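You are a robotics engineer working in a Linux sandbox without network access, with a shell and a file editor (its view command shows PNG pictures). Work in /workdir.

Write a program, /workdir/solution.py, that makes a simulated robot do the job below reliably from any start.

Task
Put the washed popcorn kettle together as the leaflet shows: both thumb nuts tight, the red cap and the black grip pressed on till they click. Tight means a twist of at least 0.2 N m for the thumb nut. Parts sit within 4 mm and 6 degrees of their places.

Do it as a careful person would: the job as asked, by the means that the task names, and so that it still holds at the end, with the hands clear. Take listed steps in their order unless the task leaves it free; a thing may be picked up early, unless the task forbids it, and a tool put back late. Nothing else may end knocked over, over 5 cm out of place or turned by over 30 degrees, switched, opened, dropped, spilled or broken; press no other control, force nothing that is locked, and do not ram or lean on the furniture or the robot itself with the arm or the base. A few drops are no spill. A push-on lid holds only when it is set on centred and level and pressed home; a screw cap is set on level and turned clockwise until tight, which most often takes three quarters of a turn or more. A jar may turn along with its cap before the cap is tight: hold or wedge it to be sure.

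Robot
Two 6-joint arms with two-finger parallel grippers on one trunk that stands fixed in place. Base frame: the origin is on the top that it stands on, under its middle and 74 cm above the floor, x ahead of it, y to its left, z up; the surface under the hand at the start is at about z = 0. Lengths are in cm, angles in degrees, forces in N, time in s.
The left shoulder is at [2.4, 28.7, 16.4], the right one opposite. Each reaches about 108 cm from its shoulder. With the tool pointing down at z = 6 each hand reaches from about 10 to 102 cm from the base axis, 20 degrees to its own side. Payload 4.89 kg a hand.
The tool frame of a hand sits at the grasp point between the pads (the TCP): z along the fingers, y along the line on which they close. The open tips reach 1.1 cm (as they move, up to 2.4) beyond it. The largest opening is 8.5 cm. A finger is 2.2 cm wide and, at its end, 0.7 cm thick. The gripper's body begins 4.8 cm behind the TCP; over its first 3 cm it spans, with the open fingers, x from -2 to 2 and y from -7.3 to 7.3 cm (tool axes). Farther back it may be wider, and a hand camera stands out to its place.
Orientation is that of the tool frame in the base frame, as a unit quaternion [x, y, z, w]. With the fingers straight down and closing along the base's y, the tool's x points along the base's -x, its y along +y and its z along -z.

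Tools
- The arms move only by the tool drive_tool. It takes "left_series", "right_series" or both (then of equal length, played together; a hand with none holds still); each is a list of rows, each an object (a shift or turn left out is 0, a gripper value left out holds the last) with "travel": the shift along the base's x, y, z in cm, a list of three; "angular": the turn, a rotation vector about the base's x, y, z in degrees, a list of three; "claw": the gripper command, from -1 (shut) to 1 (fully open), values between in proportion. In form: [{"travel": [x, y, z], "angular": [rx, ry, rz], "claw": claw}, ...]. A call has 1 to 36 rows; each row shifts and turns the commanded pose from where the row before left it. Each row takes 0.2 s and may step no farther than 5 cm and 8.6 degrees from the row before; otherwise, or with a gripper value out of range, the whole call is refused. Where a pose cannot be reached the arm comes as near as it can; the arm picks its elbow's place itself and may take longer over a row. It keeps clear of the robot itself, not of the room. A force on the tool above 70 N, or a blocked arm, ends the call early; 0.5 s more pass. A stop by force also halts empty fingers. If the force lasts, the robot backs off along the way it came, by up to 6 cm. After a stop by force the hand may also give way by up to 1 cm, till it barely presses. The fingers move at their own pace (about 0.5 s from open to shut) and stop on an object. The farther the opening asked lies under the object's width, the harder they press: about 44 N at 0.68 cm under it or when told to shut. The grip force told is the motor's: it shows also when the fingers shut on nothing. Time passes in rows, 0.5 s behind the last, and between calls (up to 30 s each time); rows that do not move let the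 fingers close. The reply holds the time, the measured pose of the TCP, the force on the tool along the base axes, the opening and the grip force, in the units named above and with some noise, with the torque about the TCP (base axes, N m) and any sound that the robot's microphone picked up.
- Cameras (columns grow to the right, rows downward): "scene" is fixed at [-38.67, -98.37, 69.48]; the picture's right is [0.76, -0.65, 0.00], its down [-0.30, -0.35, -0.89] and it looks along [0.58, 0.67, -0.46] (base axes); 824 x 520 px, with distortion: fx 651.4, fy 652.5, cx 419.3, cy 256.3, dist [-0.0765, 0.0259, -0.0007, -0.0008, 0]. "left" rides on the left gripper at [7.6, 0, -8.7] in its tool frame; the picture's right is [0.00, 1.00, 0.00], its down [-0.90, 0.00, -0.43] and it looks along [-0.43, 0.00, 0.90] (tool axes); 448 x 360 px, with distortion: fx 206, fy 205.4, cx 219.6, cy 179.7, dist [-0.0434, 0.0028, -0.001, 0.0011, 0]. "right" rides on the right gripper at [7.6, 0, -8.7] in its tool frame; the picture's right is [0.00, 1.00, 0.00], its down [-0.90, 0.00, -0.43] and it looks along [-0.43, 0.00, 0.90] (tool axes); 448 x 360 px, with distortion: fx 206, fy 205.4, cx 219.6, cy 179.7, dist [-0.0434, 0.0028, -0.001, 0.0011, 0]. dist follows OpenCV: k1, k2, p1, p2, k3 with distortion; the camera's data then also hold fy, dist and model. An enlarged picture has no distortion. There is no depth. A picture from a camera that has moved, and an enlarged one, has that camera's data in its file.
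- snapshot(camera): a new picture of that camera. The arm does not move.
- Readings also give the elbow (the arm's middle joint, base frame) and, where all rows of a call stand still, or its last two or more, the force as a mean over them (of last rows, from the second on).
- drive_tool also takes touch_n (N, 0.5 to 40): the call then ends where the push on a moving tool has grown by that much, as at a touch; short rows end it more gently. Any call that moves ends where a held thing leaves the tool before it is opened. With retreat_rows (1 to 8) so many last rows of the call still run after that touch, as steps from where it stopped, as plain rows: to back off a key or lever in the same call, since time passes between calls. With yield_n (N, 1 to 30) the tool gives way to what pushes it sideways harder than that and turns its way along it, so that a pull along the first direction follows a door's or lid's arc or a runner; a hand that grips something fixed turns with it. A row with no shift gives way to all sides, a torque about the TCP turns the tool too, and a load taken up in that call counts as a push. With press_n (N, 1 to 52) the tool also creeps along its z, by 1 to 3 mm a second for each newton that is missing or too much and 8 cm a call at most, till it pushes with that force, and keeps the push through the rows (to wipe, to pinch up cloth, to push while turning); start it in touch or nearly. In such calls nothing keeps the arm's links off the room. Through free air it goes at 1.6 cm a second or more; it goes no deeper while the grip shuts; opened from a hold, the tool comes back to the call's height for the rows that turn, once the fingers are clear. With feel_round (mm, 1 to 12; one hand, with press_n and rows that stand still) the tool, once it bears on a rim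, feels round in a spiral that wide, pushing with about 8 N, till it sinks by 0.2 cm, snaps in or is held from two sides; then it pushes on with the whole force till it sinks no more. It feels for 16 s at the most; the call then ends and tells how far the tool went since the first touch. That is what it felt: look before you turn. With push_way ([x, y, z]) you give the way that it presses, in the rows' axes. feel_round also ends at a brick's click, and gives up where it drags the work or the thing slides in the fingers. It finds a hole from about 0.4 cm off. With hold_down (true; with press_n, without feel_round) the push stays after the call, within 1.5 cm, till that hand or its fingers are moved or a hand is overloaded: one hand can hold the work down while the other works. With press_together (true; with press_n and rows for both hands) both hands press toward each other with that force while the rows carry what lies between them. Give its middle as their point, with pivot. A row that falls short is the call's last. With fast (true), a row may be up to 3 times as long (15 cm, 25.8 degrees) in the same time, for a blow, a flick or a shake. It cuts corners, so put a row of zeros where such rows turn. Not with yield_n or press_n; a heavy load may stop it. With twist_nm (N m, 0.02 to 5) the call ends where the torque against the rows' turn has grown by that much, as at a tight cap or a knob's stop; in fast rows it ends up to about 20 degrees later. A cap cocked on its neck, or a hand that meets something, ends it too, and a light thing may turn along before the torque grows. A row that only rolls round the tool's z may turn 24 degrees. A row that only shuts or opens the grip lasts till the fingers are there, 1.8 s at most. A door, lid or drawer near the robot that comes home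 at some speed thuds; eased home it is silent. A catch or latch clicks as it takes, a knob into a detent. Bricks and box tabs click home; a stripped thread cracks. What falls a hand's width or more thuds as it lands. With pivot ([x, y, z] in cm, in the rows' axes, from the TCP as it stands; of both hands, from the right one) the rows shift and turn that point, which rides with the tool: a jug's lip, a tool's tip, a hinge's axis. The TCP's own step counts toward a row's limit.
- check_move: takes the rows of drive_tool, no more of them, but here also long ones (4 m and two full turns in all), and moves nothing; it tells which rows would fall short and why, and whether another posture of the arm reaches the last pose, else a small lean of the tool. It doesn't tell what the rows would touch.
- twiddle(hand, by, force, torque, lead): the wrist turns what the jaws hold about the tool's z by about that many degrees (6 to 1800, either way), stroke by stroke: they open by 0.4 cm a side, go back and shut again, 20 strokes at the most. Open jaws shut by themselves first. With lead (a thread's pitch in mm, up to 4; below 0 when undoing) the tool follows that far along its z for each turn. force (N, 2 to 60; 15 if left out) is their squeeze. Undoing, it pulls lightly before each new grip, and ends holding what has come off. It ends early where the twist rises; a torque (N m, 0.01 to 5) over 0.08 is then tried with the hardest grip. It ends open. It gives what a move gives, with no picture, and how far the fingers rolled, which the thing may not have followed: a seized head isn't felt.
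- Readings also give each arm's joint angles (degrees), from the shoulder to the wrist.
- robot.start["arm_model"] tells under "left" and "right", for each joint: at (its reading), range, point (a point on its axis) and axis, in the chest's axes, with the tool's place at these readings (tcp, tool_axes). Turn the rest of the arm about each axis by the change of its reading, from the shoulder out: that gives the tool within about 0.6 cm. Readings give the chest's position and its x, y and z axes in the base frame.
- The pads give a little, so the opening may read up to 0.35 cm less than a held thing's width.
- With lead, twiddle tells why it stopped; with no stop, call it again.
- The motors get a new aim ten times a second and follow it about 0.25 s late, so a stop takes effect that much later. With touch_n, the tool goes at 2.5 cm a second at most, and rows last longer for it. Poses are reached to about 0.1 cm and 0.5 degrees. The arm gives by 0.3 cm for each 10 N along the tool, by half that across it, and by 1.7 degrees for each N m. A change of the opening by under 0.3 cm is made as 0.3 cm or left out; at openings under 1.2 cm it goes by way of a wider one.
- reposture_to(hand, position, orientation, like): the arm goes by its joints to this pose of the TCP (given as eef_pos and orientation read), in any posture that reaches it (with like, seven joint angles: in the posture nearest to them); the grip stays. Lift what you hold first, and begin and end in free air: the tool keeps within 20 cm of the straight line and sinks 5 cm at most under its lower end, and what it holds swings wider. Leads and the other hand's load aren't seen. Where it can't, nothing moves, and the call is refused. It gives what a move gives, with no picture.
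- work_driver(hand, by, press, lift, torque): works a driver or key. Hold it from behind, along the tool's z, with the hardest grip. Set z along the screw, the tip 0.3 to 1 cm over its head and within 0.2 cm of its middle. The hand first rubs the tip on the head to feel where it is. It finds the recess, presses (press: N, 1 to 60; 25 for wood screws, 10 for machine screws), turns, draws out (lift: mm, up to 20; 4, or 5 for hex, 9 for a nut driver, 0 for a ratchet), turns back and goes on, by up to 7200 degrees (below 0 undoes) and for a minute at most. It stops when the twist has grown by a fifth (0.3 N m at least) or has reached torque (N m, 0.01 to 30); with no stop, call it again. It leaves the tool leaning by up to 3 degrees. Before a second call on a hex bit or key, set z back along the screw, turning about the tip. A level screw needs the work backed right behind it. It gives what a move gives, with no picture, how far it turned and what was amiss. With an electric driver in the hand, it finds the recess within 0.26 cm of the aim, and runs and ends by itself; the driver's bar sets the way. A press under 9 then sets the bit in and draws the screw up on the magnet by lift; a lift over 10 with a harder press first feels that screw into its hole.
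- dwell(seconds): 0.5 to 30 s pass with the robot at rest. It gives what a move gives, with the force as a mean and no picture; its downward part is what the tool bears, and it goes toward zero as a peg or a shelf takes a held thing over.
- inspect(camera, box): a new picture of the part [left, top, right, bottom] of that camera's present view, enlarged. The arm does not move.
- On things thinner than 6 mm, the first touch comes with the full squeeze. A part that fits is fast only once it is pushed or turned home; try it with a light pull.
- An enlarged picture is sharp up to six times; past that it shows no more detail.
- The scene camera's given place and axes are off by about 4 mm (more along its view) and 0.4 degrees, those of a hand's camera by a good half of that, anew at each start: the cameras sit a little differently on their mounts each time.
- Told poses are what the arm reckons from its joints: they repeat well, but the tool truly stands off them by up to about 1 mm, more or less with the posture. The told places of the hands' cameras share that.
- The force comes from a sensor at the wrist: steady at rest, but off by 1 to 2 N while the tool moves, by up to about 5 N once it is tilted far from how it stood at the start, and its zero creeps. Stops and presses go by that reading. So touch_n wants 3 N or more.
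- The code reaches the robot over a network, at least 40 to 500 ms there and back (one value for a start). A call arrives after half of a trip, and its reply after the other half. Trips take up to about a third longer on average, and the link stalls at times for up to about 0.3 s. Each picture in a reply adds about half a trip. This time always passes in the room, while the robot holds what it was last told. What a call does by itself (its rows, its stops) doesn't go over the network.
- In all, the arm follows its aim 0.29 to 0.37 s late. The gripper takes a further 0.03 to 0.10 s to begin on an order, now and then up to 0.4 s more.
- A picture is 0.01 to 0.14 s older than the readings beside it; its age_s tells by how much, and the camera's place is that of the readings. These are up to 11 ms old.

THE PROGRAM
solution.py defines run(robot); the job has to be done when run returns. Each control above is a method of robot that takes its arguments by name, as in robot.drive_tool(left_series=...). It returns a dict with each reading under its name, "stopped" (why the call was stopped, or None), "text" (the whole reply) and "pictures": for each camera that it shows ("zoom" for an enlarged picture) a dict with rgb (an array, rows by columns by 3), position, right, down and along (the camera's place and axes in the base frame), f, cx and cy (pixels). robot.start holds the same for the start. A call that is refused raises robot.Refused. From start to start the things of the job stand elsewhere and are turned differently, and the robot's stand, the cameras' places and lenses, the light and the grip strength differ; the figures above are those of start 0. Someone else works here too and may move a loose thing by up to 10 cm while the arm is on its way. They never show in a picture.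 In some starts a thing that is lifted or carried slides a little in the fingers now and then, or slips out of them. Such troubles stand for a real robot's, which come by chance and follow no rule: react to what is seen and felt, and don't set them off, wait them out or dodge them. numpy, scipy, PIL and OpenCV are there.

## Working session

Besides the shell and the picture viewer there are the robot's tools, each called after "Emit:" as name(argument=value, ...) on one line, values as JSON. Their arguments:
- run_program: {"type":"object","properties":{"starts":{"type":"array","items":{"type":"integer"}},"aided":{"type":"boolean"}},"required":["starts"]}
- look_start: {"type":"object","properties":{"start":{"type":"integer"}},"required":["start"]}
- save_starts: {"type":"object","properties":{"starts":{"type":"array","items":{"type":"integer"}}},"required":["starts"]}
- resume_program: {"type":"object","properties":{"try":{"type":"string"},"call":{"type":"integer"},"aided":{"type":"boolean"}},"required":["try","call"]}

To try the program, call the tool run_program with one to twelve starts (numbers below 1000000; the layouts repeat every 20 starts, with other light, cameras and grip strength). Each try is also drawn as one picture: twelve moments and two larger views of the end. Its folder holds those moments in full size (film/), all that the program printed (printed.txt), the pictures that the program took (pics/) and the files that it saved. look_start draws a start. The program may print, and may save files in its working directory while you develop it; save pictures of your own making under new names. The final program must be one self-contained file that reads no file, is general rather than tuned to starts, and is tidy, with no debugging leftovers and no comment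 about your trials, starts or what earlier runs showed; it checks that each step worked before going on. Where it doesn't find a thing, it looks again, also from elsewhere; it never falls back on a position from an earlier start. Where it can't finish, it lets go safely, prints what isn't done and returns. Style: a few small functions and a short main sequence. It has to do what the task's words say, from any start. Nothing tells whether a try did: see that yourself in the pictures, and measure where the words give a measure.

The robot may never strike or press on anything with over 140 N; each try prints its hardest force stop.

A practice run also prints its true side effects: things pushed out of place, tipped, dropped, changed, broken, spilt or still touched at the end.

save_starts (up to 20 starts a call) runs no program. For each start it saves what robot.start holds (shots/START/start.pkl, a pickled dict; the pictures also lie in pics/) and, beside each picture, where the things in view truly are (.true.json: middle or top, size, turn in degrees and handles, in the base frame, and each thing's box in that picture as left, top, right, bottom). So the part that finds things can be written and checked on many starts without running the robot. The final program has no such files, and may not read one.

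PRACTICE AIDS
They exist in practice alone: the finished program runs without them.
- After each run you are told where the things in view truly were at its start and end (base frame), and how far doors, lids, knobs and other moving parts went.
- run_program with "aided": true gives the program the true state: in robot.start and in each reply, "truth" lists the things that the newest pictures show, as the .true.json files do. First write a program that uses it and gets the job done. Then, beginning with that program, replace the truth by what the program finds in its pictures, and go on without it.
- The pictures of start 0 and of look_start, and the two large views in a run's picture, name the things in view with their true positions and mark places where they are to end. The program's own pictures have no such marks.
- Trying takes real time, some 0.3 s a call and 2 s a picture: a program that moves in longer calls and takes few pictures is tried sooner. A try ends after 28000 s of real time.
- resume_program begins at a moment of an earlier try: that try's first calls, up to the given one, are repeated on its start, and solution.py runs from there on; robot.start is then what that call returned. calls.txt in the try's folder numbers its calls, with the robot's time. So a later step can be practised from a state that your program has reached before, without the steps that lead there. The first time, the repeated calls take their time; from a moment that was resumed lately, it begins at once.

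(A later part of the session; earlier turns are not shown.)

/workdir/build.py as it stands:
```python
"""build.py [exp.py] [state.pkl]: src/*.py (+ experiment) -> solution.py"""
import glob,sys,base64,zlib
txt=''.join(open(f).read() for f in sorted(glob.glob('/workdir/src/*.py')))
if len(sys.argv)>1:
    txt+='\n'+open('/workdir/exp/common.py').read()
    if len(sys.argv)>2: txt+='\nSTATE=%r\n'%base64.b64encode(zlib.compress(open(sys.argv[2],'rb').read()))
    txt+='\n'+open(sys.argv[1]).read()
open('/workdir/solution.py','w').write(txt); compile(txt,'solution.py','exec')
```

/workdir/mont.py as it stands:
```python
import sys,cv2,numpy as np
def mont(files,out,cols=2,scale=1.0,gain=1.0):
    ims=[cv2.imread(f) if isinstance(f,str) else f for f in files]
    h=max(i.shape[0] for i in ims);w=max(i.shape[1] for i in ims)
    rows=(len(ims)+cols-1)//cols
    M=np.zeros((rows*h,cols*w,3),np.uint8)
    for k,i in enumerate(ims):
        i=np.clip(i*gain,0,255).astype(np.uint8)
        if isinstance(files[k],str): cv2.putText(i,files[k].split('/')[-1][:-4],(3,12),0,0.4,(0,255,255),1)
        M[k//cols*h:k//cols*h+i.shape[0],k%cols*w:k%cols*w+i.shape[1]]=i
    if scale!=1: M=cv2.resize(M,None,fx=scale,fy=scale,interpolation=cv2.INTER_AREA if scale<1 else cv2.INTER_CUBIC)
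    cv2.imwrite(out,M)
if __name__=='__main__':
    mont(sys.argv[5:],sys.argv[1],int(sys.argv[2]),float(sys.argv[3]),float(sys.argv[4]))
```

```bash
cd /workdir && cat exp/common.py exp/e4.py build.py devv.py
```

```text
import pickle,json,base64,zlib,time
np.set_printoptions(suppress=True,linewidth=200,precision=2)
def six(T): return np.concatenate([T[:3,3],Rotation.from_matrix(T[:3,:3]).as_rotvec(degrees=True)]).round(2)
class Spy:
    "counts calls, keeps the truth"
    def __init__(s,robot): s.r=robot; s.start=robot.start; s.Refused=robot.Refused; s.n=0; s.truth=robot.start.get('truth',[]); s.loud=False
    def __getattr__(s,name):
        def call(**k):
            s.n+=1; r=getattr(s.r,name)(**k)
            if r.get('truth'): s.truth=r['truth']
            if s.loud and name not in('snapshot','inspect'): print('   #%d'%s.n,name,{a:b for a,b in k.items() if 'series' not in a},'->',r['text'][:s.loud].replace('\n',' | '))
            return r
        return call
def calibrate_(a,K):
    pics=[]
    for yaw,tilt,h in [(0,0,15),(90,0,15),(-90,0,15),(180,0,15)]:
        a.travel(backed(K@pointing((0,0,2),yaw,tilt),h))
        pics+=[a.picture(apply(K,drum(6.6,2,2)))]+[a.picture(apply(K,P)+block((-1.5,)*3,(1.5,)*3,9)) for P in([0,10.4,11.5],[0,-10.4,11.5],[-13,0,8])]
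    a.kettle,found=fit(shell_outline,pics,K,(.5,.5,.05,0,0,1),blurs=(.25,.12,.06,.03,.015),camera_play=[.3,.3,.3,.4,.4,.4,.5])
    a.mount=inv(Picture(pics[0].data).pose)@pics[0].pose
NAMES={'kettle shell':SHELL,'kettle leaflet':LEAFLET,'wooden rest':REST,'inner pot':POT,'stirrer':STIRRER,'spacer':SPACER,'crossbar':BAR,'thumb nut':NUT,'half lid':LID,'shaft bush':BUSH,'drive gear':GEAR,'handle grip':GRIP,'shaft cap':CAP}
def frame_of(n,c,yaw):
    x,y,z=c; f=flat(x,y,0,yaw)
    if n=='kettle shell': return flat(x+2.8,y)
    if n in('kettle leaflet','wooden rest'): return f@flat(yaw=90)
    if n=='crossbar': return f@flat(0,0,1.4,90)
    if n=='half lid': return f@flat(0,4.9,0,-90)
    if n=='handle grip': return f@pose((3.5,0,1.08),(0,-86.4,0))
    return f
def from_layout(robot,room):
    tr=robot.start['truth']
    lay=max(LAY.values(),key=lambda l:sum(any(norm(np.subtract(t['c'],u['centre']))<.2 for t in l) for u in tr))
    for t in lay:
        n=t['name']
        if n in NAMES: room.things.append(Thing(NAMES[n],frame_of(n,t['c'],t['yaw'])))
        if n=='kettle shell': K=room.things[-1].pose; room.wall=K[1,3]+64.5
    return K
def save(room,name):
    pickle.dump(dict(scene={k:v for k,v in (SCENE or {}).items() if k!='rgb'},n=room.arms[0].robot.n,wall=room.wall,things=[(t.kind.name,t.pose,{k:v for k,v in vars(t).items() if k not in('kind','pose')}) for t in room.things],
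      arms=[dict(mount=a.mount,kettle=a.kettle,aim=a.aim,hold=a.hold,lens=a.lens,lens_mount=a.lens_mount,part=room.things.index(a.part) if a.part else None) for a in room.arms]),open('state_%s.pkl'%name,'wb'))
    print('== saved',name,'at call',room.arms[0].robot.n)
def restore(robot):
    S=pickle.loads(zlib.decompress(base64.b64decode(STATE))); robot.n=S['n']
    start=dict(robot.start); start['pictures']={s:dict(S['arms'][i]['lens']) for i,s in enumerate(('right','left'))}; robot.start=start
    globals()['SCENE']=S.get('scene'); room=Room(robot); room.wall=S['wall']; K={k.name:k for k in NAMES.values()}
    for n,p,more in S['things']: room.things.append(Thing(K[n],p)); vars(room.things[-1]).update(more)
    for a,d in zip(room.arms,S['arms']): vars(a).update(d); a.part=None if d['part'] is None else room.things[d['part']]
    return room
def shot(pic,outline,frame,name):
    im=np.clip(pic.rgb[...,::-1]*1.2*(0.7+0.3*pic.clear[...,None]),0,255).astype(np.uint8).copy()
    for t in traces_of([pic],outline,frame) if outline else []:
        wh,w=t.nearest_edges(max(1.2,.015*t.scale))
        for uv,s in zip(t.uv,w): cv2.circle(im,tuple(int(x) for x in np.round(uv*8)),6,(0,255,0) if s>.3 else (255,0,255),-1,cv2.LINE_AA,3)
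    cv2.imwrite('v_%s.png'%name,im)
def scene(robot,P,name,z=5):
    p=SCENE; v=np.array([p['right'],p['down'],p['along']])@(np.array(P)-p['position'])
    u=np.clip(p['cx']+p['f']*v[0]/v[2],412/z,824-412/z); w=np.clip(p['cy']+p['f']*v[1]/v[2],260/z,520-260/z)
    cv2.imwrite('v_%s.png'%name,robot.inspect(camera='scene',box=[int(u-412/z),int(w-260/z),int(u+412/z),int(w+260/z)])['pictures']['zoom']['rgb'][...,::-1])
LAY={'0': [{'name': 'inner pot', 'c': [54.0, 12.7, 4.1], 'yaw': -177.0}, {'name': 'stirrer', 'c': [29.0, -25.0, 6.3], 'yaw': -65.0}, {'name': 'crossbar', 'c': [46.3, -32.7, 1.7], 'yaw': -91.0}, {'name': 'spacer', 'c': [34.2, -45.7, 0.8], 'yaw': 179.0}, {'name': 'half lid', 'c': [21.1, 32.3, 1.5], 'yaw': -81.0}, {'name': 'spacer', 'c': [17.4, -18.5, 0.8], 'yaw': 4.0}, {'name': 'half lid', 'c': [36.2, 25.0, 1.5], 'yaw': -83.0}, {'name': 'shaft bush', 'c': [36.5, -39.2, 0.7], 'yaw': 169.0}, {'name': 'drive gear', 'c': [35.5, 45.9, 0.8], 'yaw': 143.0}, {'name': 'thumb nut', 'c': [26.9, -37.7, 0.8], 'yaw': -99.0}, {'name': 'shaft cap', 'c': [28.6, -46.0, 0.9], 'yaw': 119.0}, {'name': 'handle grip', 'c': [15.3, 5.6, 1.3], 'yaw': 49.0}, {'name': 'kettle leaflet', 'c': [62.4, -26.1, 13.3], 'yaw': -92.0}, {'name': 'wooden rest', 'c': [46.3, -32.7, 0.7], 'yaw': -91.0}, {'name': 'kettle shell', 'c': [32.2, -2.0, 6.2], 'yaw': -90.0}, {'name': 'thumb nut', 'c': [9.9, -32.0, 0.8], 'yaw': -21.0}], '1': [{'name': 'inner pot', 'c': [54.5, 17.1, 4.1], 'yaw': -172.0}, {'name': 'stirrer', 'c': [29.0, -30.0, 6.3], 'yaw': -65.0}, {'name': 'crossbar', 'c': [46.2, -32.3, 1.7], 'yaw': -111.0}, {'name': 'spacer', 'c': [10.9, -18.2, 0.8], 'yaw': 79.0}, {'name': 'half lid', 'c': [4.4, 16.9, 1.5], 'yaw': 112.0}, {'name': 'spacer', 'c': [14.5, -22.3, 0.8], 'yaw': 140.0}, {'name': 'half lid',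 'c': [21.2, 15.7, 1.5], 'yaw': -49.0}, {'name': 'shaft bush', 'c': [38.5, -47.0, 0.7], 'yaw': -174.0}, {'name': 'drive gear', 'c': [40.3, 43.0, 0.8], 'yaw': 79.0}, {'name': 'thumb nut', 'c': [45.7, -54.6, 0.8], 'yaw': -97.0}, {'name': 'thumb nut', 'c': [4.4, -30.3, 0.8], 'yaw': 173.0}, {'name': 'shaft cap', 'c': [20.2, -44.7, 0.9], 'yaw': -143.0}, {'name': 'handle grip', 'c': [25.5, 36.6, 1.3], 'yaw': -111.0}, {'name': 'kettle leaflet', 'c': [63.9, -34.0, 13.3], 'yaw': -90.0}, {'name': 'wooden rest', 'c': [46.2, -32.3, 0.7], 'yaw': -111.0}, {'name': 'kettle shell', 'c': [32.2, -7.0, 6.2], 'yaw': -90.0}], '2': [{'name': 'inner pot', 'c': [53.8, 26.6, 4.1], 'yaw': 84.0}, {'name': 'stirrer', 'c': [24.5, -26.9, 6.3], 'yaw': -11.0}, {'name': 'crossbar', 'c': [44.9, -22.3, 1.7], 'yaw': -85.0}, {'name': 'spacer', 'c': [4.2, -26.2, 0.8], 'yaw': 118.0}, {'name': 'half lid', 'c': [33.6, 24.7, 1.5], 'yaw': 99.0}, {'name': 'spacer', 'c': [37.3, -26.2, 0.8], 'yaw': -18.0}, {'name': 'half lid', 'c': [43.1, 43.2, 1.5], 'yaw': 164.0}, {'name': 'shaft bush', 'c': [22.7, -46.8, 0.7], 'yaw': 66.0}, {'name': 'thumb nut', 'c': [28.3, -40.5, 0.8], 'yaw': -166.0}, {'name': 'thumb nut', 'c': [33.2, -11.9, 0.8], 'yaw': -82.0}, {'name': 'shaft cap', 'c': [33.8, -42.3, 0.9], 'yaw': 128.0}, {'name': 'handle grip', 'c': [11.0, 12.7, 1.3], 'yaw': 116.0}, {'name': 'kettle leaflet', 'c': [63.3, -30.0, 13.3], 'yaw': -92.0}, {'name': 'wooden rest', 'c': [44.9, -22.3, 0.7], 'yaw': -85.0}, {'name': 'pod stand leaflet', 'c': [88.6, 32.0, 13.3], 'yaw': 90.0}, {'name': 'kettle shell', 'c': [32.2, 3.0, 6.2], 'yaw': -90.0}, {'name': 'drive gear', 'c': [22.6, 48.4, 0.8], 'yaw': 87.0}], '3': [{'name': 'inner pot', 'c': [57.3, 24.3, 4.1], 'yaw': 98.0}, {'name': 'stirrer', 'c': [23.9, -18.9, 6.3], 'yaw': 85.0}, {'name':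 'crossbar', 'c': [43.1, -25.6, 1.7], 'yaw': -88.0}, {'name': 'spacer', 'c': [24.4, -42.7, 0.8], 'yaw': -16.0}, {'name': 'half lid', 'c': [20.9, 29.9, 1.5], 'yaw': -162.0}, {'name': 'half lid', 'c': [41.2, 30.4, 1.5], 'yaw': 95.0}, {'name': 'shaft bush', 'c': [13.9, -28.0, 0.7], 'yaw': -172.0}, {'name': 'drive gear', 'c': [19.4, 40.6, 0.8], 'yaw': -165.0}, {'name': 'thumb nut', 'c': [35.7, -22.0, 0.8], 'yaw': 146.0}, {'name': 'thumb nut', 'c': [28.6, -41.4, 0.8], 'yaw': -169.0}, {'name': 'shaft cap', 'c': [33.0, -36.4, 0.9], 'yaw': -129.0}, {'name': 'handle grip', 'c': [36.6, 45.7, 1.3], 'yaw': -61.0}, {'name': 'kettle leaflet', 'c': [62.5, -26.8, 13.3], 'yaw': -95.0}, {'name': 'wooden rest', 'c': [43.1, -25.6, 0.7], 'yaw': -88.0}, {'name': 'kettle shell', 'c': [32.2, 3.0, 6.2], 'yaw': -90.0}, {'name': 'pod stand leaflet', 'c': [88.6, 32.0, 13.3], 'yaw': 90.0}, {'name': 'spacer', 'c': [8.9, -8.9, 0.8], 'yaw': -145.0}], '4': [{'name': 'inner pot', 'c': [54.1, 20.8, 4.1], 'yaw': 141.0}, {'name': 'stirrer', 'c': [21.6, -35.1, 6.3], 'yaw': 9.0}, {'name': 'crossbar', 'c': [48.5, -36.2, 1.7], 'yaw': -95.0}, {'name': 'spacer', 'c': [17.6, -4.4, 0.8], 'yaw': 107.0}, {'name': 'half lid', 'c': [11.3, 22.7, 1.5], 'yaw': 65.0}, {'name': 'spacer', 'c': [33.9, -25.4, 0.8], 'yaw': 61.0}, {'name': 'half lid', 'c': [35.1, 22.4, 1.5], 'yaw': -73.0}, {'name': 'shaft bush', 'c': [30.1, -61.6, 0.7], 'yaw': -117.0}, {'name': 'drive gear', 'c': [38.3, 37.1, 0.8], 'yaw': 131.0}, {'name': 'thumb nut', 'c': [5.2, -8.8, 0.8], 'yaw': 55.0}, {'name': 'thumb nut', 'c': [27.7, -47.4, 0.8], 'yaw': 71.0}, {'name': 'shaft cap', 'c': [33.4, -38.9, 0.9], 'yaw': 30.0}, {'name': 'handle grip', 'c': [23.7, 17.1, 1.3], 'yaw': 20.0}, {'name': 'kettle leaflet', 'c': [63.9, -34.0, 13.3], 'yaw': -90.0}, {'name': 'wooden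 rest', 'c': [48.5, -36.2, 0.7], 'yaw': -95.0}, {'name': 'ristretto pod carton', 'c': [85.5, -51.0, 5.0], 'yaw': 93.0}, {'name': 'kettle shell', 'c': [32.2, -7.0, 6.2], 'yaw': -90.0}], '5': [{'name': 'inner pot', 'c': [55.8, 8.1, 4.1], 'yaw': -80.0}, {'name': 'stirrer', 'c': [22.0, -41.2, 6.3], 'yaw': 166.0}, {'name': 'crossbar', 'c': [40.3, -29.9, 1.7], 'yaw': -90.0}, {'name': 'spacer', 'c': [45.7, -46.4, 0.8], 'yaw': -165.0}, {'name': 'half lid', 'c': [7.3, 27.2, 1.5], 'yaw': -155.0}, {'name': 'spacer', 'c': [20.7, -27.3, 0.8], 'yaw': 98.0}, {'name': 'half lid', 'c': [27.3, 20.8, 1.5], 'yaw': -79.0}, {'name': 'shaft bush', 'c': [31.9, -56.7, 0.7], 'yaw': 76.0}, {'name': 'drive gear', 'c': [40.0, 31.9, 0.8], 'yaw': 169.0}, {'name': 'thumb nut', 'c': [20.0, -58.3, 0.8], 'yaw': -86.0}, {'name': 'thumb nut', 'c': [28.2, -27.3, 0.8], 'yaw': -11.0}, {'name': 'shaft cap', 'c': [42.0, -8.0, 0.9], 'yaw': 80.0}, {'name': 'handle grip', 'c': [20.0, 39.1, 1.3], 'yaw': -20.0}, {'name': 'kettle leaflet', 'c': [59.7, -24.8, 13.3], 'yaw': -90.0}, {'name': 'ristretto pod carton', 'c': [80.5, -46.0, 5.0], 'yaw': 93.0}, {'name': 'lungo pod carton', 'c': [80.5, -35.0, 5.0], 'yaw': 88.0}, {'name': 'wooden rest', 'c': [40.3, -29.9, 0.7], 'yaw': -90.0}, {'name': 'kettle shell', 'c': [27.2, -2.0, 6.2], 'yaw': -90.0}, {'name': 'decaf pod carton', 'c': [80.5, -24.0, 5.0], 'yaw': 95.0}, {'name': 'pod stand leaflet', 'c': [83.6, 27.0, 13.3], 'yaw': 90.0}], '6': [{'name': 'inner pot', 'c': [61.8, 17.5, 4.1], 'yaw': 23.0}, {'name': 'stirrer', 'c': [26.0, -34.1, 6.3], 'yaw': 100.0}, {'name': 'crossbar', 'c': [43.9, -36.0, 1.7], 'yaw': -82.0}, {'name': 'spacer', 'c': [37.8, -46.7, 0.8], 'yaw': -157.0}, {'name': 'spacer', 'c': [50.5, -50.3, 0.8], 'yaw': 14.0}, {'name': 'half lid', 'c': [41.5, 20.1, 1.5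], 'yaw': -64.0}, {'name': 'shaft bush', 'c': [18.2, -48.7, 0.7], 'yaw': -83.0}, {'name': 'drive gear', 'c': [35.2, 35.5, 0.8], 'yaw': -50.0}, {'name': 'thumb nut', 'c': [55.1, -7.6, 0.8], 'yaw': 10.0}, {'name': 'thumb nut', 'c': [27.3, -49.0, 0.8], 'yaw': 21.0}, {'name': 'shaft cap', 'c': [38.3, -52.1, 0.9], 'yaw': 164.0}, {'name': 'handle grip', 'c': [25.3, 33.0, 1.3], 'yaw': 69.0}, {'name': 'kettle leaflet', 'c': [64.3, -38.5, 13.3], 'yaw': -89.0}, {'name': 'kettle shell', 'c': [32.2, -7.0, 6.2], 'yaw': -90.0}, {'name': 'wooden rest', 'c': [43.9, -36.0, 0.7], 'yaw': -82.0}, {'name': 'pod stand leaflet', 'c': [88.6, 22.0, 13.3], 'yaw': 90.0}, {'name': 'half lid', 'c': [3.2, 14.2, 1.5], 'yaw': -160.0}], '7': [{'name': 'inner pot', 'c': [59.1, 24.4, 4.1], 'yaw': -125.0}, {'name': 'stirrer', 'c': [22.6, -18.4, 6.3], 'yaw': -87.0}, {'name': 'crossbar', 'c': [45.4, -28.2, 1.7], 'yaw': -87.0}, {'name': 'spacer', 'c': [35.4, -37.7, 0.8], 'yaw': -130.0}, {'name': 'half lid', 'c': [14.1, 27.7, 1.5], 'yaw': 90.0}, {'name': 'half lid', 'c': [29.1, 20.6, 1.5], 'yaw': -4.0}, {'name': 'shaft bush', 'c': [49.7, -0.5, 0.7], 'yaw': -166.0}, {'name': 'drive gear', 'c': [31.7, 34.0, 0.8], 'yaw': 36.0}, {'name': 'thumb nut', 'c': [37.6, -20.0, 0.8], 'yaw': 40.0}, {'name': 'thumb nut', 'c': [26.7, -43.0, 0.8], 'yaw': 102.0}, {'name': 'shaft cap', 'c': [32.8, -25.9, 0.9], 'yaw': -69.0}, {'name': 'handle grip', 'c': [37.6, 45.3, 1.3], 'yaw': 72.0}, {'name': 'kettle leaflet', 'c': [63.2, -16.6, 13.3], 'yaw': -89.0}, {'name': 'pod stand leaflet', 'c': [88.6, 32.0, 13.3], 'yaw': 90.0}, {'name': 'wooden rest', 'c': [45.4, -28.2, 0.7], 'yaw': -87.0}, {'name': 'kettle shell', 'c': [32.2, 3.0, 6.2], 'yaw': -90.0}, {'name': 'spacer', 'c': [12.1, -29.6, 0.8], 'yaw': -26.0}], '8': [{'name': 'inner pot',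 'c': [48.5, 30.1, 4.1], 'yaw': 115.0}, {'name': 'stirrer', 'c': [21.4, -31.9, 6.3], 'yaw': 179.0}, {'name': 'crossbar', 'c': [40.9, -22.3, 1.7], 'yaw': -72.0}, {'name': 'spacer', 'c': [9.7, -8.9, 0.8], 'yaw': -36.0}, {'name': 'half lid', 'c': [6.5, 16.9, 1.5], 'yaw': 9.0}, {'name': 'spacer', 'c': [47.9, -47.4, 0.8], 'yaw': -11.0}, {'name': 'half lid', 'c': [28.4, 25.8, 1.5], 'yaw': -88.0}, {'name': 'shaft bush', 'c': [45.0, -37.2, 0.7], 'yaw': -151.0}, {'name': 'drive gear', 'c': [22.7, 48.0, 0.8], 'yaw': 117.0}, {'name': 'thumb nut', 'c': [25.7, -42.9, 0.8], 'yaw': -88.0}, {'name': 'thumb nut', 'c': [28.9, -14.2, 0.8], 'yaw': -129.0}, {'name': 'shaft cap', 'c': [49.6, -27.9, 0.9], 'yaw': 57.0}, {'name': 'handle grip', 'c': [47.6, 47.9, 1.3], 'yaw': -175.0}, {'name': 'kettle shell', 'c': [32.2, 3.0, 6.2], 'yaw': -90.0}, {'name': 'wooden rest', 'c': [40.9, -22.3, 0.7], 'yaw': -72.0}, {'name': 'kettle leaflet', 'c': [63.8, -27.1, 13.3], 'yaw': -88.0}], '9': [{'name': 'inner pot', 'c': [57.2, 29.1, 4.1], 'yaw': 157.0}, {'name': 'stirrer', 'c': [26.1, -21.1, 6.3], 'yaw': -111.0}, {'name': 'crossbar', 'c': [42.7, -27.2, 1.7], 'yaw': -89.0}, {'name': 'spacer', 'c': [40.4, -47.4, 0.8], 'yaw': -99.0}, {'name': 'half lid', 'c': [15.5, 22.9, 1.5], 'yaw': 156.0}, {'name': 'spacer', 'c': [36.4, -39.9, 0.8], 'yaw': -59.0}, {'name': 'half lid', 'c': [31.0, 25.8, 1.5], 'yaw': -89.0}, {'name': 'shaft bush', 'c': [47.3, -37.9, 0.7], 'yaw': -118.0}, {'name': 'drive gear', 'c': [39.9, 42.6, 0.8], 'yaw': -13.0}, {'name': 'thumb nut', 'c': [22.4, -38.8, 0.8], 'yaw': 158.0}, {'name': 'shaft cap', 'c': [29.9, -45.5, 0.9], 'yaw': -42.0}, {'name': 'handle grip', 'c': [41.2, 53.5, 1.3], 'yaw': -123.0}, {'name': 'kettle leaflet', 'c': [63.9, -24.0, 13.3], 'yaw': -90.0}, {'name': 'wooden rest', 'c':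 [42.7, -27.2, 0.7], 'yaw': -89.0}, {'name': 'decaf pod carton', 'c': [85.5, -19.0, 5.0], 'yaw': 95.0}, {'name': 'pod stand leaflet', 'c': [88.6, 32.0, 13.3], 'yaw': 90.0}, {'name': 'thumb nut', 'c': [11.9, -21.1, 0.8], 'yaw': -155.0}, {'name': 'kettle shell', 'c': [32.2, 3.0, 6.2], 'yaw': -90.0}], '10': [{'name': 'inner pot', 'c': [55.3, 20.6, 4.1], 'yaw': 62.0}, {'name': 'stirrer', 'c': [29.6, -30.8, 6.3], 'yaw': -75.0}, {'name': 'crossbar', 'c': [46.5, -32.4, 1.7], 'yaw': -74.0}, {'name': 'spacer', 'c': [16.8, -24.4, 0.8], 'yaw': 92.0}, {'name': 'half lid', 'c': [10.3, 11.9, 1.5], 'yaw': 168.0}, {'name': 'spacer', 'c': [9.8, -31.4, 0.8], 'yaw': 27.0}, {'name': 'half lid', 'c': [29.6, 15.2, 1.5], 'yaw': -62.0}, {'name': 'shaft bush', 'c': [42.6, -60.9, 0.7], 'yaw': 167.0}, {'name': 'drive gear', 'c': [24.6, 35.0, 0.8], 'yaw': 49.0}, {'name': 'thumb nut', 'c': [26.6, -56.9, 0.8], 'yaw': -151.0}, {'name': 'thumb nut', 'c': [42.8, -51.6, 0.8], 'yaw': 98.0}, {'name': 'handle grip', 'c': [38.2, 28.4, 1.3], 'yaw': -150.0}, {'name': 'kettle shell', 'c': [32.2, -7.0, 6.2], 'yaw': -90.0}, {'name': 'pod stand leaflet', 'c': [88.6, 22.0, 13.3], 'yaw': 90.0}, {'name': 'shaft cap', 'c': [17.4, -42.8, 0.9], 'yaw': 82.0}, {'name': 'kettle leaflet', 'c': [64.2, -33.3, 13.3], 'yaw': -91.0}, {'name': 'wooden rest', 'c': [46.5, -32.4, 0.7], 'yaw': -74.0}], '11': [{'name': 'inner pot', 'c': [59.0, 28.5, 4.1], 'yaw': -178.0}, {'name': 'stirrer', 'c': [22.0, -18.9, 6.3], 'yaw': 0.0}, {'name': 'crossbar', 'c': [42.8, -24.7, 1.7], 'yaw': -84.0}, {'name': 'spacer', 'c': [46.1, -45.6, 0.8], 'yaw': -107.0}, {'name': 'half lid', 'c': [8.5, 13.5, 1.5], 'yaw': -2.0}, {'name': 'spacer', 'c': [24.7, -30.9, 0.8], 'yaw': 104.0}, {'name': 'half lid', 'c': [36.6, 31.8, 1.5], 'yaw': -76.0}, {'name': 'shaft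 bush', 'c': [40.6, -43.0, 0.7], 'yaw': -11.0}, {'name': 'drive gear', 'c': [34.4, 45.7, 0.8], 'yaw': -83.0}, {'name': 'thumb nut', 'c': [22.9, -39.4, 0.8], 'yaw': -114.0}, {'name': 'thumb nut', 'c': [33.1, -17.0, 0.8], 'yaw': -7.0}, {'name': 'shaft cap', 'c': [29.8, -34.9, 0.9], 'yaw': -76.0}, {'name': 'handle grip', 'c': [19.1, 36.6, 1.3], 'yaw': 96.0}, {'name': 'kettle leaflet', 'c': [61.7, -19.8, 13.3], 'yaw': -82.0}, {'name': 'pod stand leaflet', 'c': [88.6, 32.0, 13.3], 'yaw': 90.0}, {'name': 'wooden rest', 'c': [42.8, -24.7, 0.7], 'yaw': -84.0}, {'name': 'kettle shell', 'c': [32.2, 3.0, 6.2], 'yaw': -90.0}], '12': [{'name': 'inner pot', 'c': [56.6, 25.3, 4.1], 'yaw': -22.0}, {'name': 'stirrer', 'c': [19.4, -20.2, 6.3], 'yaw': 137.0}, {'name': 'crossbar', 'c': [44.8, -22.7, 1.7], 'yaw': -85.0}, {'name': 'spacer', 'c': [46.9, 2.1, 0.8], 'yaw': -106.0}, {'name': 'half lid', 'c': [11.8, 27.8, 1.5], 'yaw': -137.0}, {'name': 'spacer', 'c': [36.4, -19.6, 0.8], 'yaw': -103.0}, {'name': 'half lid', 'c': [36.7, 26.5, 1.5], 'yaw': -76.0}, {'name': 'shaft bush', 'c': [37.2, -28.9, 0.7], 'yaw': -167.0}, {'name': 'drive gear', 'c': [20.4, 47.3, 0.8], 'yaw': -150.0}, {'name': 'thumb nut', 'c': [30.4, -40.7, 0.8], 'yaw': 173.0}, {'name': 'thumb nut', 'c': [30.9, -35.4, 0.8], 'yaw': 139.0}, {'name': 'shaft cap', 'c': [23.5, -41.9, 0.9], 'yaw': -173.0}, {'name': 'handle grip', 'c': [37.7, 44.8, 1.3], 'yaw': 61.0}, {'name': 'kettle shell', 'c': [32.2, 3.0, 6.2], 'yaw': -90.0}, {'name': 'kettle leaflet', 'c': [63.2, -24.4, 13.3], 'yaw': -92.0}, {'name': 'pod stand leaflet', 'c': [88.6, 32.0, 13.3], 'yaw': 90.0}, {'name': 'wooden rest', 'c': [44.8, -22.7, 0.7], 'yaw': -85.0}], '13': [{'name': 'inner pot', 'c': [62.8, 13.2, 4.1], 'yaw': 111.0}, {'name': 'stirrer', 'c': [29.2, -31.1, 6.3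], 'yaw': -75.0}, {'name': 'crossbar', 'c': [45.5, -34.0, 1.7], 'yaw': -90.0}, {'name': 'spacer', 'c': [37.9, -57.7, 0.8], 'yaw': -49.0}, {'name': 'half lid', 'c': [10.0, 17.2, 1.5], 'yaw': 79.0}, {'name': 'spacer', 'c': [27.5, -43.7, 0.8], 'yaw': -39.0}, {'name': 'half lid', 'c': [34.8, 16.9, 1.5], 'yaw': -57.0}, {'name': 'shaft bush', 'c': [14.0, -48.5, 0.7], 'yaw': 65.0}, {'name': 'drive gear', 'c': [41.7, 32.0, 0.8], 'yaw': 136.0}, {'name': 'thumb nut', 'c': [12.3, -16.1, 0.8], 'yaw': -18.0}, {'name': 'thumb nut', 'c': [45.2, -54.5, 0.8], 'yaw': 155.0}, {'name': 'shaft cap', 'c': [21.4, -49.5, 0.9], 'yaw': -13.0}, {'name': 'handle grip', 'c': [20.3, 23.3, 1.3], 'yaw': -6.0}, {'name': 'kettle shell', 'c': [32.2, -7.0, 6.2], 'yaw': -90.0}, {'name': 'pod stand leaflet', 'c': [88.6, 22.0, 13.3], 'yaw': 90.0}, {'name': 'kettle leaflet', 'c': [62.1, -29.3, 13.3], 'yaw': -95.0}, {'name': 'wooden rest', 'c': [45.5, -34.0, 0.7], 'yaw': -90.0}], '14': [{'name': 'inner pot', 'c': [49.9, 8.7, 4.1], 'yaw': -83.0}, {'name': 'stirrer', 'c': [26.2, -31.2, 6.3], 'yaw': 87.0}, {'name': 'crossbar', 'c': [43.4, -32.9, 1.7], 'yaw': -89.0}, {'name': 'half lid', 'c': [10.3, 26.6, 1.5], 'yaw': -102.0}, {'name': 'spacer', 'c': [26.5, -53.3, 0.8], 'yaw': 118.0}, {'name': 'half lid', 'c': [23.5, 20.4, 1.5], 'yaw': -80.0}, {'name': 'shaft bush', 'c': [25.5, -44.9, 0.7], 'yaw': 0.0}, {'name': 'drive gear', 'c': [31.6, 36.1, 0.8], 'yaw': 98.0}, {'name': 'thumb nut', 'c': [32.6, -47.4, 0.8], 'yaw': 146.0}, {'name': 'thumb nut', 'c': [9.0, -14.5, 0.8], 'yaw': -143.0}, {'name': 'shaft cap', 'c': [31.2, -42.8, 0.9], 'yaw': 79.0}, {'name': 'handle grip', 'c': [48.2, 29.1, 1.3], 'yaw': 7.0}, {'name': 'pod stand leaflet', 'c': [83.6, 22.0, 13.3], 'yaw': 90.0}, {'name': 'spacer', 'c': [14.8, -27.7, 0.8],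 'yaw': -39.0}, {'name': 'kettle leaflet', 'c': [59.1, -39.8, 13.3], 'yaw': -92.0}, {'name': 'wooden rest', 'c': [43.4, -32.9, 0.7], 'yaw': -89.0}, {'name': 'kettle shell', 'c': [27.2, -7.0, 6.2], 'yaw': -90.0}, {'name': 'decaf pod carton', 'c': [80.5, -29.0, 5.0], 'yaw': 95.0}, {'name': 'lungo pod carton', 'c': [80.5, -40.0, 5.0], 'yaw': 88.0}], '15': [{'name': 'inner pot', 'c': [51.5, 27.2, 4.1], 'yaw': -155.0}, {'name': 'stirrer', 'c': [30.6, -25.8, 6.3], 'yaw': -85.0}, {'name': 'crossbar', 'c': [47.0, -24.3, 1.7], 'yaw': -85.0}, {'name': 'spacer', 'c': [36.7, -47.6, 0.8], 'yaw': 105.0}, {'name': 'half lid', 'c': [24.0, 32.4, 1.5], 'yaw': 100.0}, {'name': 'half lid', 'c': [10.2, 22.5, 1.5], 'yaw': -109.0}, {'name': 'shaft bush', 'c': [40.5, -36.8, 0.7], 'yaw': -31.0}, {'name': 'drive gear', 'c': [44.7, 43.6, 0.8], 'yaw': 93.0}, {'name': 'thumb nut', 'c': [15.2, -33.5, 0.8], 'yaw': -155.0}, {'name': 'thumb nut', 'c': [33.9, -38.3, 0.8], 'yaw': 34.0}, {'name': 'handle grip', 'c': [27.6, 54.3, 1.3], 'yaw': -104.0}, {'name': 'kettle leaflet', 'c': [63.8, -26.7, 13.3], 'yaw': -90.0}, {'name': 'wooden rest', 'c': [47.0, -24.3, 0.7], 'yaw': -85.0}, {'name': 'kettle shell', 'c': [32.2, 3.0, 6.2], 'yaw': -90.0}, {'name': 'decaf pod carton', 'c': [85.5, -19.0, 5.0], 'yaw': 95.0}, {'name': 'pod stand leaflet', 'c': [88.6, 32.0, 13.3], 'yaw': 90.0}, {'name': 'spacer', 'c': [8.1, -6.5, 0.8], 'yaw': 89.0}, {'name': 'shaft cap', 'c': [5.8, -19.1, 0.9], 'yaw': 171.0}], '16': [{'name': 'inner pot', 'c': [50.9, 29.6, 4.1], 'yaw': -98.0}, {'name': 'stirrer', 'c': [31.1, -22.8, 6.3], 'yaw': 64.0}, {'name': 'crossbar', 'c': [45.5, -24.0, 1.7], 'yaw': -90.0}, {'name': 'spacer', 'c': [6.9, -22.7, 0.8], 'yaw': -30.0}, {'name': 'half lid', 'c': [9.4, 15.3, 1.5], 'yaw': 35.0}, {'name': 'spacer',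 'c': [42.6, -39.6, 0.8], 'yaw': 40.0}, {'name': 'half lid', 'c': [32.3, 26.3, 1.5], 'yaw': -84.0}, {'name': 'shaft bush', 'c': [36.4, -41.4, 0.7], 'yaw': 170.0}, {'name': 'drive gear', 'c': [22.7, 44.7, 0.8], 'yaw': -16.0}, {'name': 'thumb nut', 'c': [50.6, -42.3, 0.8], 'yaw': 136.0}, {'name': 'thumb nut', 'c': [49.7, -49.5, 0.8], 'yaw': 130.0}, {'name': 'shaft cap', 'c': [10.4, -14.5, 0.9], 'yaw': 4.0}, {'name': 'kettle leaflet', 'c': [64.2, -25.0, 13.3], 'yaw': -88.0}, {'name': 'pod stand leaflet', 'c': [88.6, 32.0, 13.3], 'yaw': 90.0}, {'name': 'wooden rest', 'c': [45.5, -24.0, 0.7], 'yaw': -90.0}, {'name': 'kettle shell', 'c': [32.2, 3.0, 6.2], 'yaw': -90.0}, {'name': 'handle grip', 'c': [32.3, 40.7, 1.3], 'yaw': 165.0}], '17': [{'name': 'inner pot', 'c': [47.6, 31.3, 4.1], 'yaw': -13.0}, {'name': 'stirrer', 'c': [26.1, -20.1, 6.3], 'yaw': -33.0}, {'name': 'crossbar', 'c': [45.5, -24.0, 1.7], 'yaw': -90.0}, {'name': 'spacer', 'c': [38.8, -25.7, 0.8], 'yaw': -179.0}, {'name': 'half lid', 'c': [8.3, 17.5, 1.5], 'yaw': 159.0}, {'name': 'spacer', 'c': [37.4, -40.3, 0.8], 'yaw': -51.0}, {'name': 'half lid', 'c': [30.4, 28.1, 1.5], 'yaw': -69.0}, {'name': 'shaft bush', 'c': [8.1, -0.1, 0.7], 'yaw': 141.0}, {'name': 'drive gear', 'c': [18.7, 41.7, 0.8], 'yaw': 81.0}, {'name': 'thumb nut', 'c': [27.4, -38.2, 0.8], 'yaw': -137.0}, {'name': 'shaft cap', 'c': [32.9, -39.4, 0.9], 'yaw': -31.0}, {'name': 'handle grip', 'c': [37.2, 52.1, 1.3], 'yaw': -86.0}, {'name': 'wooden rest', 'c': [45.5, -24.0, 0.7], 'yaw': -90.0}, {'name': 'kettle leaflet', 'c': [63.9, -24.0, 13.3], 'yaw': -90.0}, {'name': 'thumb nut', 'c': [4.0, -31.1, 0.8], 'yaw': -85.0}, {'name': 'kettle shell', 'c': [32.2, 3.0, 6.2], 'yaw': -90.0}], '18': [{'name': 'inner pot', 'c': [48.9, 24.6, 4.1], 'yaw': -2.0}, {'name':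 'stirrer', 'c': [24.1, -23.3, 6.3], 'yaw': 81.0}, {'name': 'crossbar', 'c': [46.9, -25.1, 1.7], 'yaw': -83.0}, {'name': 'spacer', 'c': [37.5, -21.6, 0.8], 'yaw': -114.0}, {'name': 'half lid', 'c': [14.9, 23.4, 1.5], 'yaw': -175.0}, {'name': 'spacer', 'c': [38.8, -15.8, 0.8], 'yaw': 163.0}, {'name': 'half lid', 'c': [30.3, 26.3, 1.5], 'yaw': -105.0}, {'name': 'shaft bush', 'c': [37.2, -41.1, 0.7], 'yaw': -92.0}, {'name': 'drive gear', 'c': [18.7, 45.2, 0.8], 'yaw': -45.0}, {'name': 'thumb nut', 'c': [38.4, -45.7, 0.8], 'yaw': -12.0}, {'name': 'thumb nut', 'c': [25.9, -36.9, 0.8], 'yaw': 147.0}, {'name': 'handle grip', 'c': [47.0, 50.3, 1.3], 'yaw': -72.0}, {'name': 'kettle leaflet', 'c': [63.0, -25.4, 13.3], 'yaw': -89.0}, {'name': 'wooden rest', 'c': [46.9, -25.1, 0.7], 'yaw': -83.0}, {'name': 'kettle shell', 'c': [32.2, 3.0, 6.2], 'yaw': -90.0}, {'name': 'pod stand leaflet', 'c': [88.6, 32.0, 13.3], 'yaw': 90.0}, {'name': 'shaft cap', 'c': [6.4, -30.3, 0.9], 'yaw': -63.0}], '19': [{'name': 'inner pot', 'c': [58.2, 18.6, 4.1], 'yaw': 31.0}, {'name': 'stirrer', 'c': [26.3, -26.2, 6.3], 'yaw': -95.0}, {'name': 'crossbar', 'c': [46.1, -30.4, 1.7], 'yaw': -91.0}, {'name': 'spacer', 'c': [10.3, -20.7, 0.8], 'yaw': 175.0}, {'name': 'half lid', 'c': [19.6, 20.2, 1.5], 'yaw': 94.0}, {'name': 'spacer', 'c': [15.1, -7.5, 0.8], 'yaw': 76.0}, {'name': 'half lid', 'c': [36.8, 22.9, 1.5], 'yaw': -90.0}, {'name': 'shaft bush', 'c': [25.6, -41.8, 0.7], 'yaw': -40.0}, {'name': 'thumb nut', 'c': [31.6, -40.5, 0.8], 'yaw': -121.0}, {'name': 'thumb nut', 'c': [42.0, -45.5, 0.8], 'yaw': -107.0}, {'name': 'shaft cap', 'c': [21.2, -41.2, 0.9], 'yaw': 58.0}, {'name': 'handle grip', 'c': [37.1, 38.9, 1.3], 'yaw': -88.0}, {'name': 'kettle leaflet', 'c': [63.6, -34.2, 13.3], 'yaw': -90.0}, {'name':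 'wooden rest', 'c': [46.1, -30.4, 0.7], 'yaw': -91.0}, {'name': 'kettle shell', 'c': [32.2, -2.0, 6.2], 'yaw': -90.0}, {'name': 'pod stand leaflet', 'c': [88.6, 27.0, 13.3], 'yaw': 90.0}, {'name': 'drive gear', 'c': [19.1, 44.6, 0.8], 'yaw': 139.0}]}
< truncated lines 60-139 >
...''.join(open(f).read() for f in sorted(glob.glob('/workdir/src/*_*.py'))))
from mont import mont
import pickle,json
def draw(pic,outline,frame,k=1,gain=1.3):
    im=np.clip(pic.rgb[...,::-1]*float(gain),0,255).astype(np.uint8).copy()
    im=(im*(0.6+0.4*pic.clear[...,None])).astype(np.uint8)
    im=cv2.resize(im,None,fx=k,fy=k,interpolation=cv2.INTER_CUBIC)
    for t in traces_of([pic],outline,frame):
        wh,w=t.nearest_edges(max(1.2,.015*t.scale))
        for uv,s in zip(t.uv,w): cv2.circle(im,tuple(int(x) for x in np.round(((uv+.5)*k-.5)*8)),6,(0,255,0) if s>.3 else (255,0,255),-1,cv2.LINE_AA,3)
    return im
def fitdims(make,dims,pics,frame,play,mount_play=np.zeros(6),blurs=(.12,.06,.03,.015,.015)):
    "dev: alternate-free joint fit of pose, mount and dims"
    dims=np.array(dims,float); play=np.concatenate([play,mount_play,np.full(len(dims),.5)]); free=np.flatnonzero(play); mount=np.eye(4)
    for blur in np.repeat(blurs,3):
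        A=np.diag(play[free]**-2.); b=np.zeros(len(free)); res=[]
        for pic in pics:
            eye=apply(inv(frame),pic.pose[:3,3]); t=Trace(pic,make(dims),frame)
            if len(t.points)<4: continue
            S=np.vstack(make(dims)(eye))[:,0]; idx=[np.abs(S-p).sum(1).argmin() for p in t.points]
            w=max(blur*t.scale,1.2); wh,wt=t.nearest_edges(w); J=[]
            for i in free:
                p=np.zeros(len(play)); p[i]=1e-4
                S2=np.vstack(make(dims+p[12:])(eye))[:,0] if i>=12 else S
                if len(S2)!=len(S): S2=S
                J.append(((pic.project(apply(frame@pose(p[:3],p[3:6]),S2[idx]),pose(p[6:9],p[9:12]))-t.uv)*t.normal).sum(1)/1e-4)
            J=np.array(J).T; A+=(J.T*wt)@J/(2*w)**2; b+=(J.T*wt)@wh/(2*w)**2; res.append(np.sqrt((wt*wh**2).sum()/wt.sum())/t.scale)
        st=np.zeros(len(play)); st[free]=np.linalg.solve(A,b)
        frame=frame@pose(st[:3],st[3:6]); dims=dims+st[12:]; mount=mount@pose(st[6:9],st[9:12])
        for pic in pics: pic.pose=pic.pose@pose(st[6:9],st[9:12])
    return frame,dims,mount,np.array(res)
def six(T): return np.concatenate([T[:3,3],Rotation.from_matrix(T[:3,:3]).as_rotvec(degrees=True)]).round(3)
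np.set_printoptions(suppress=True,linewidth=170,precision=3)
```

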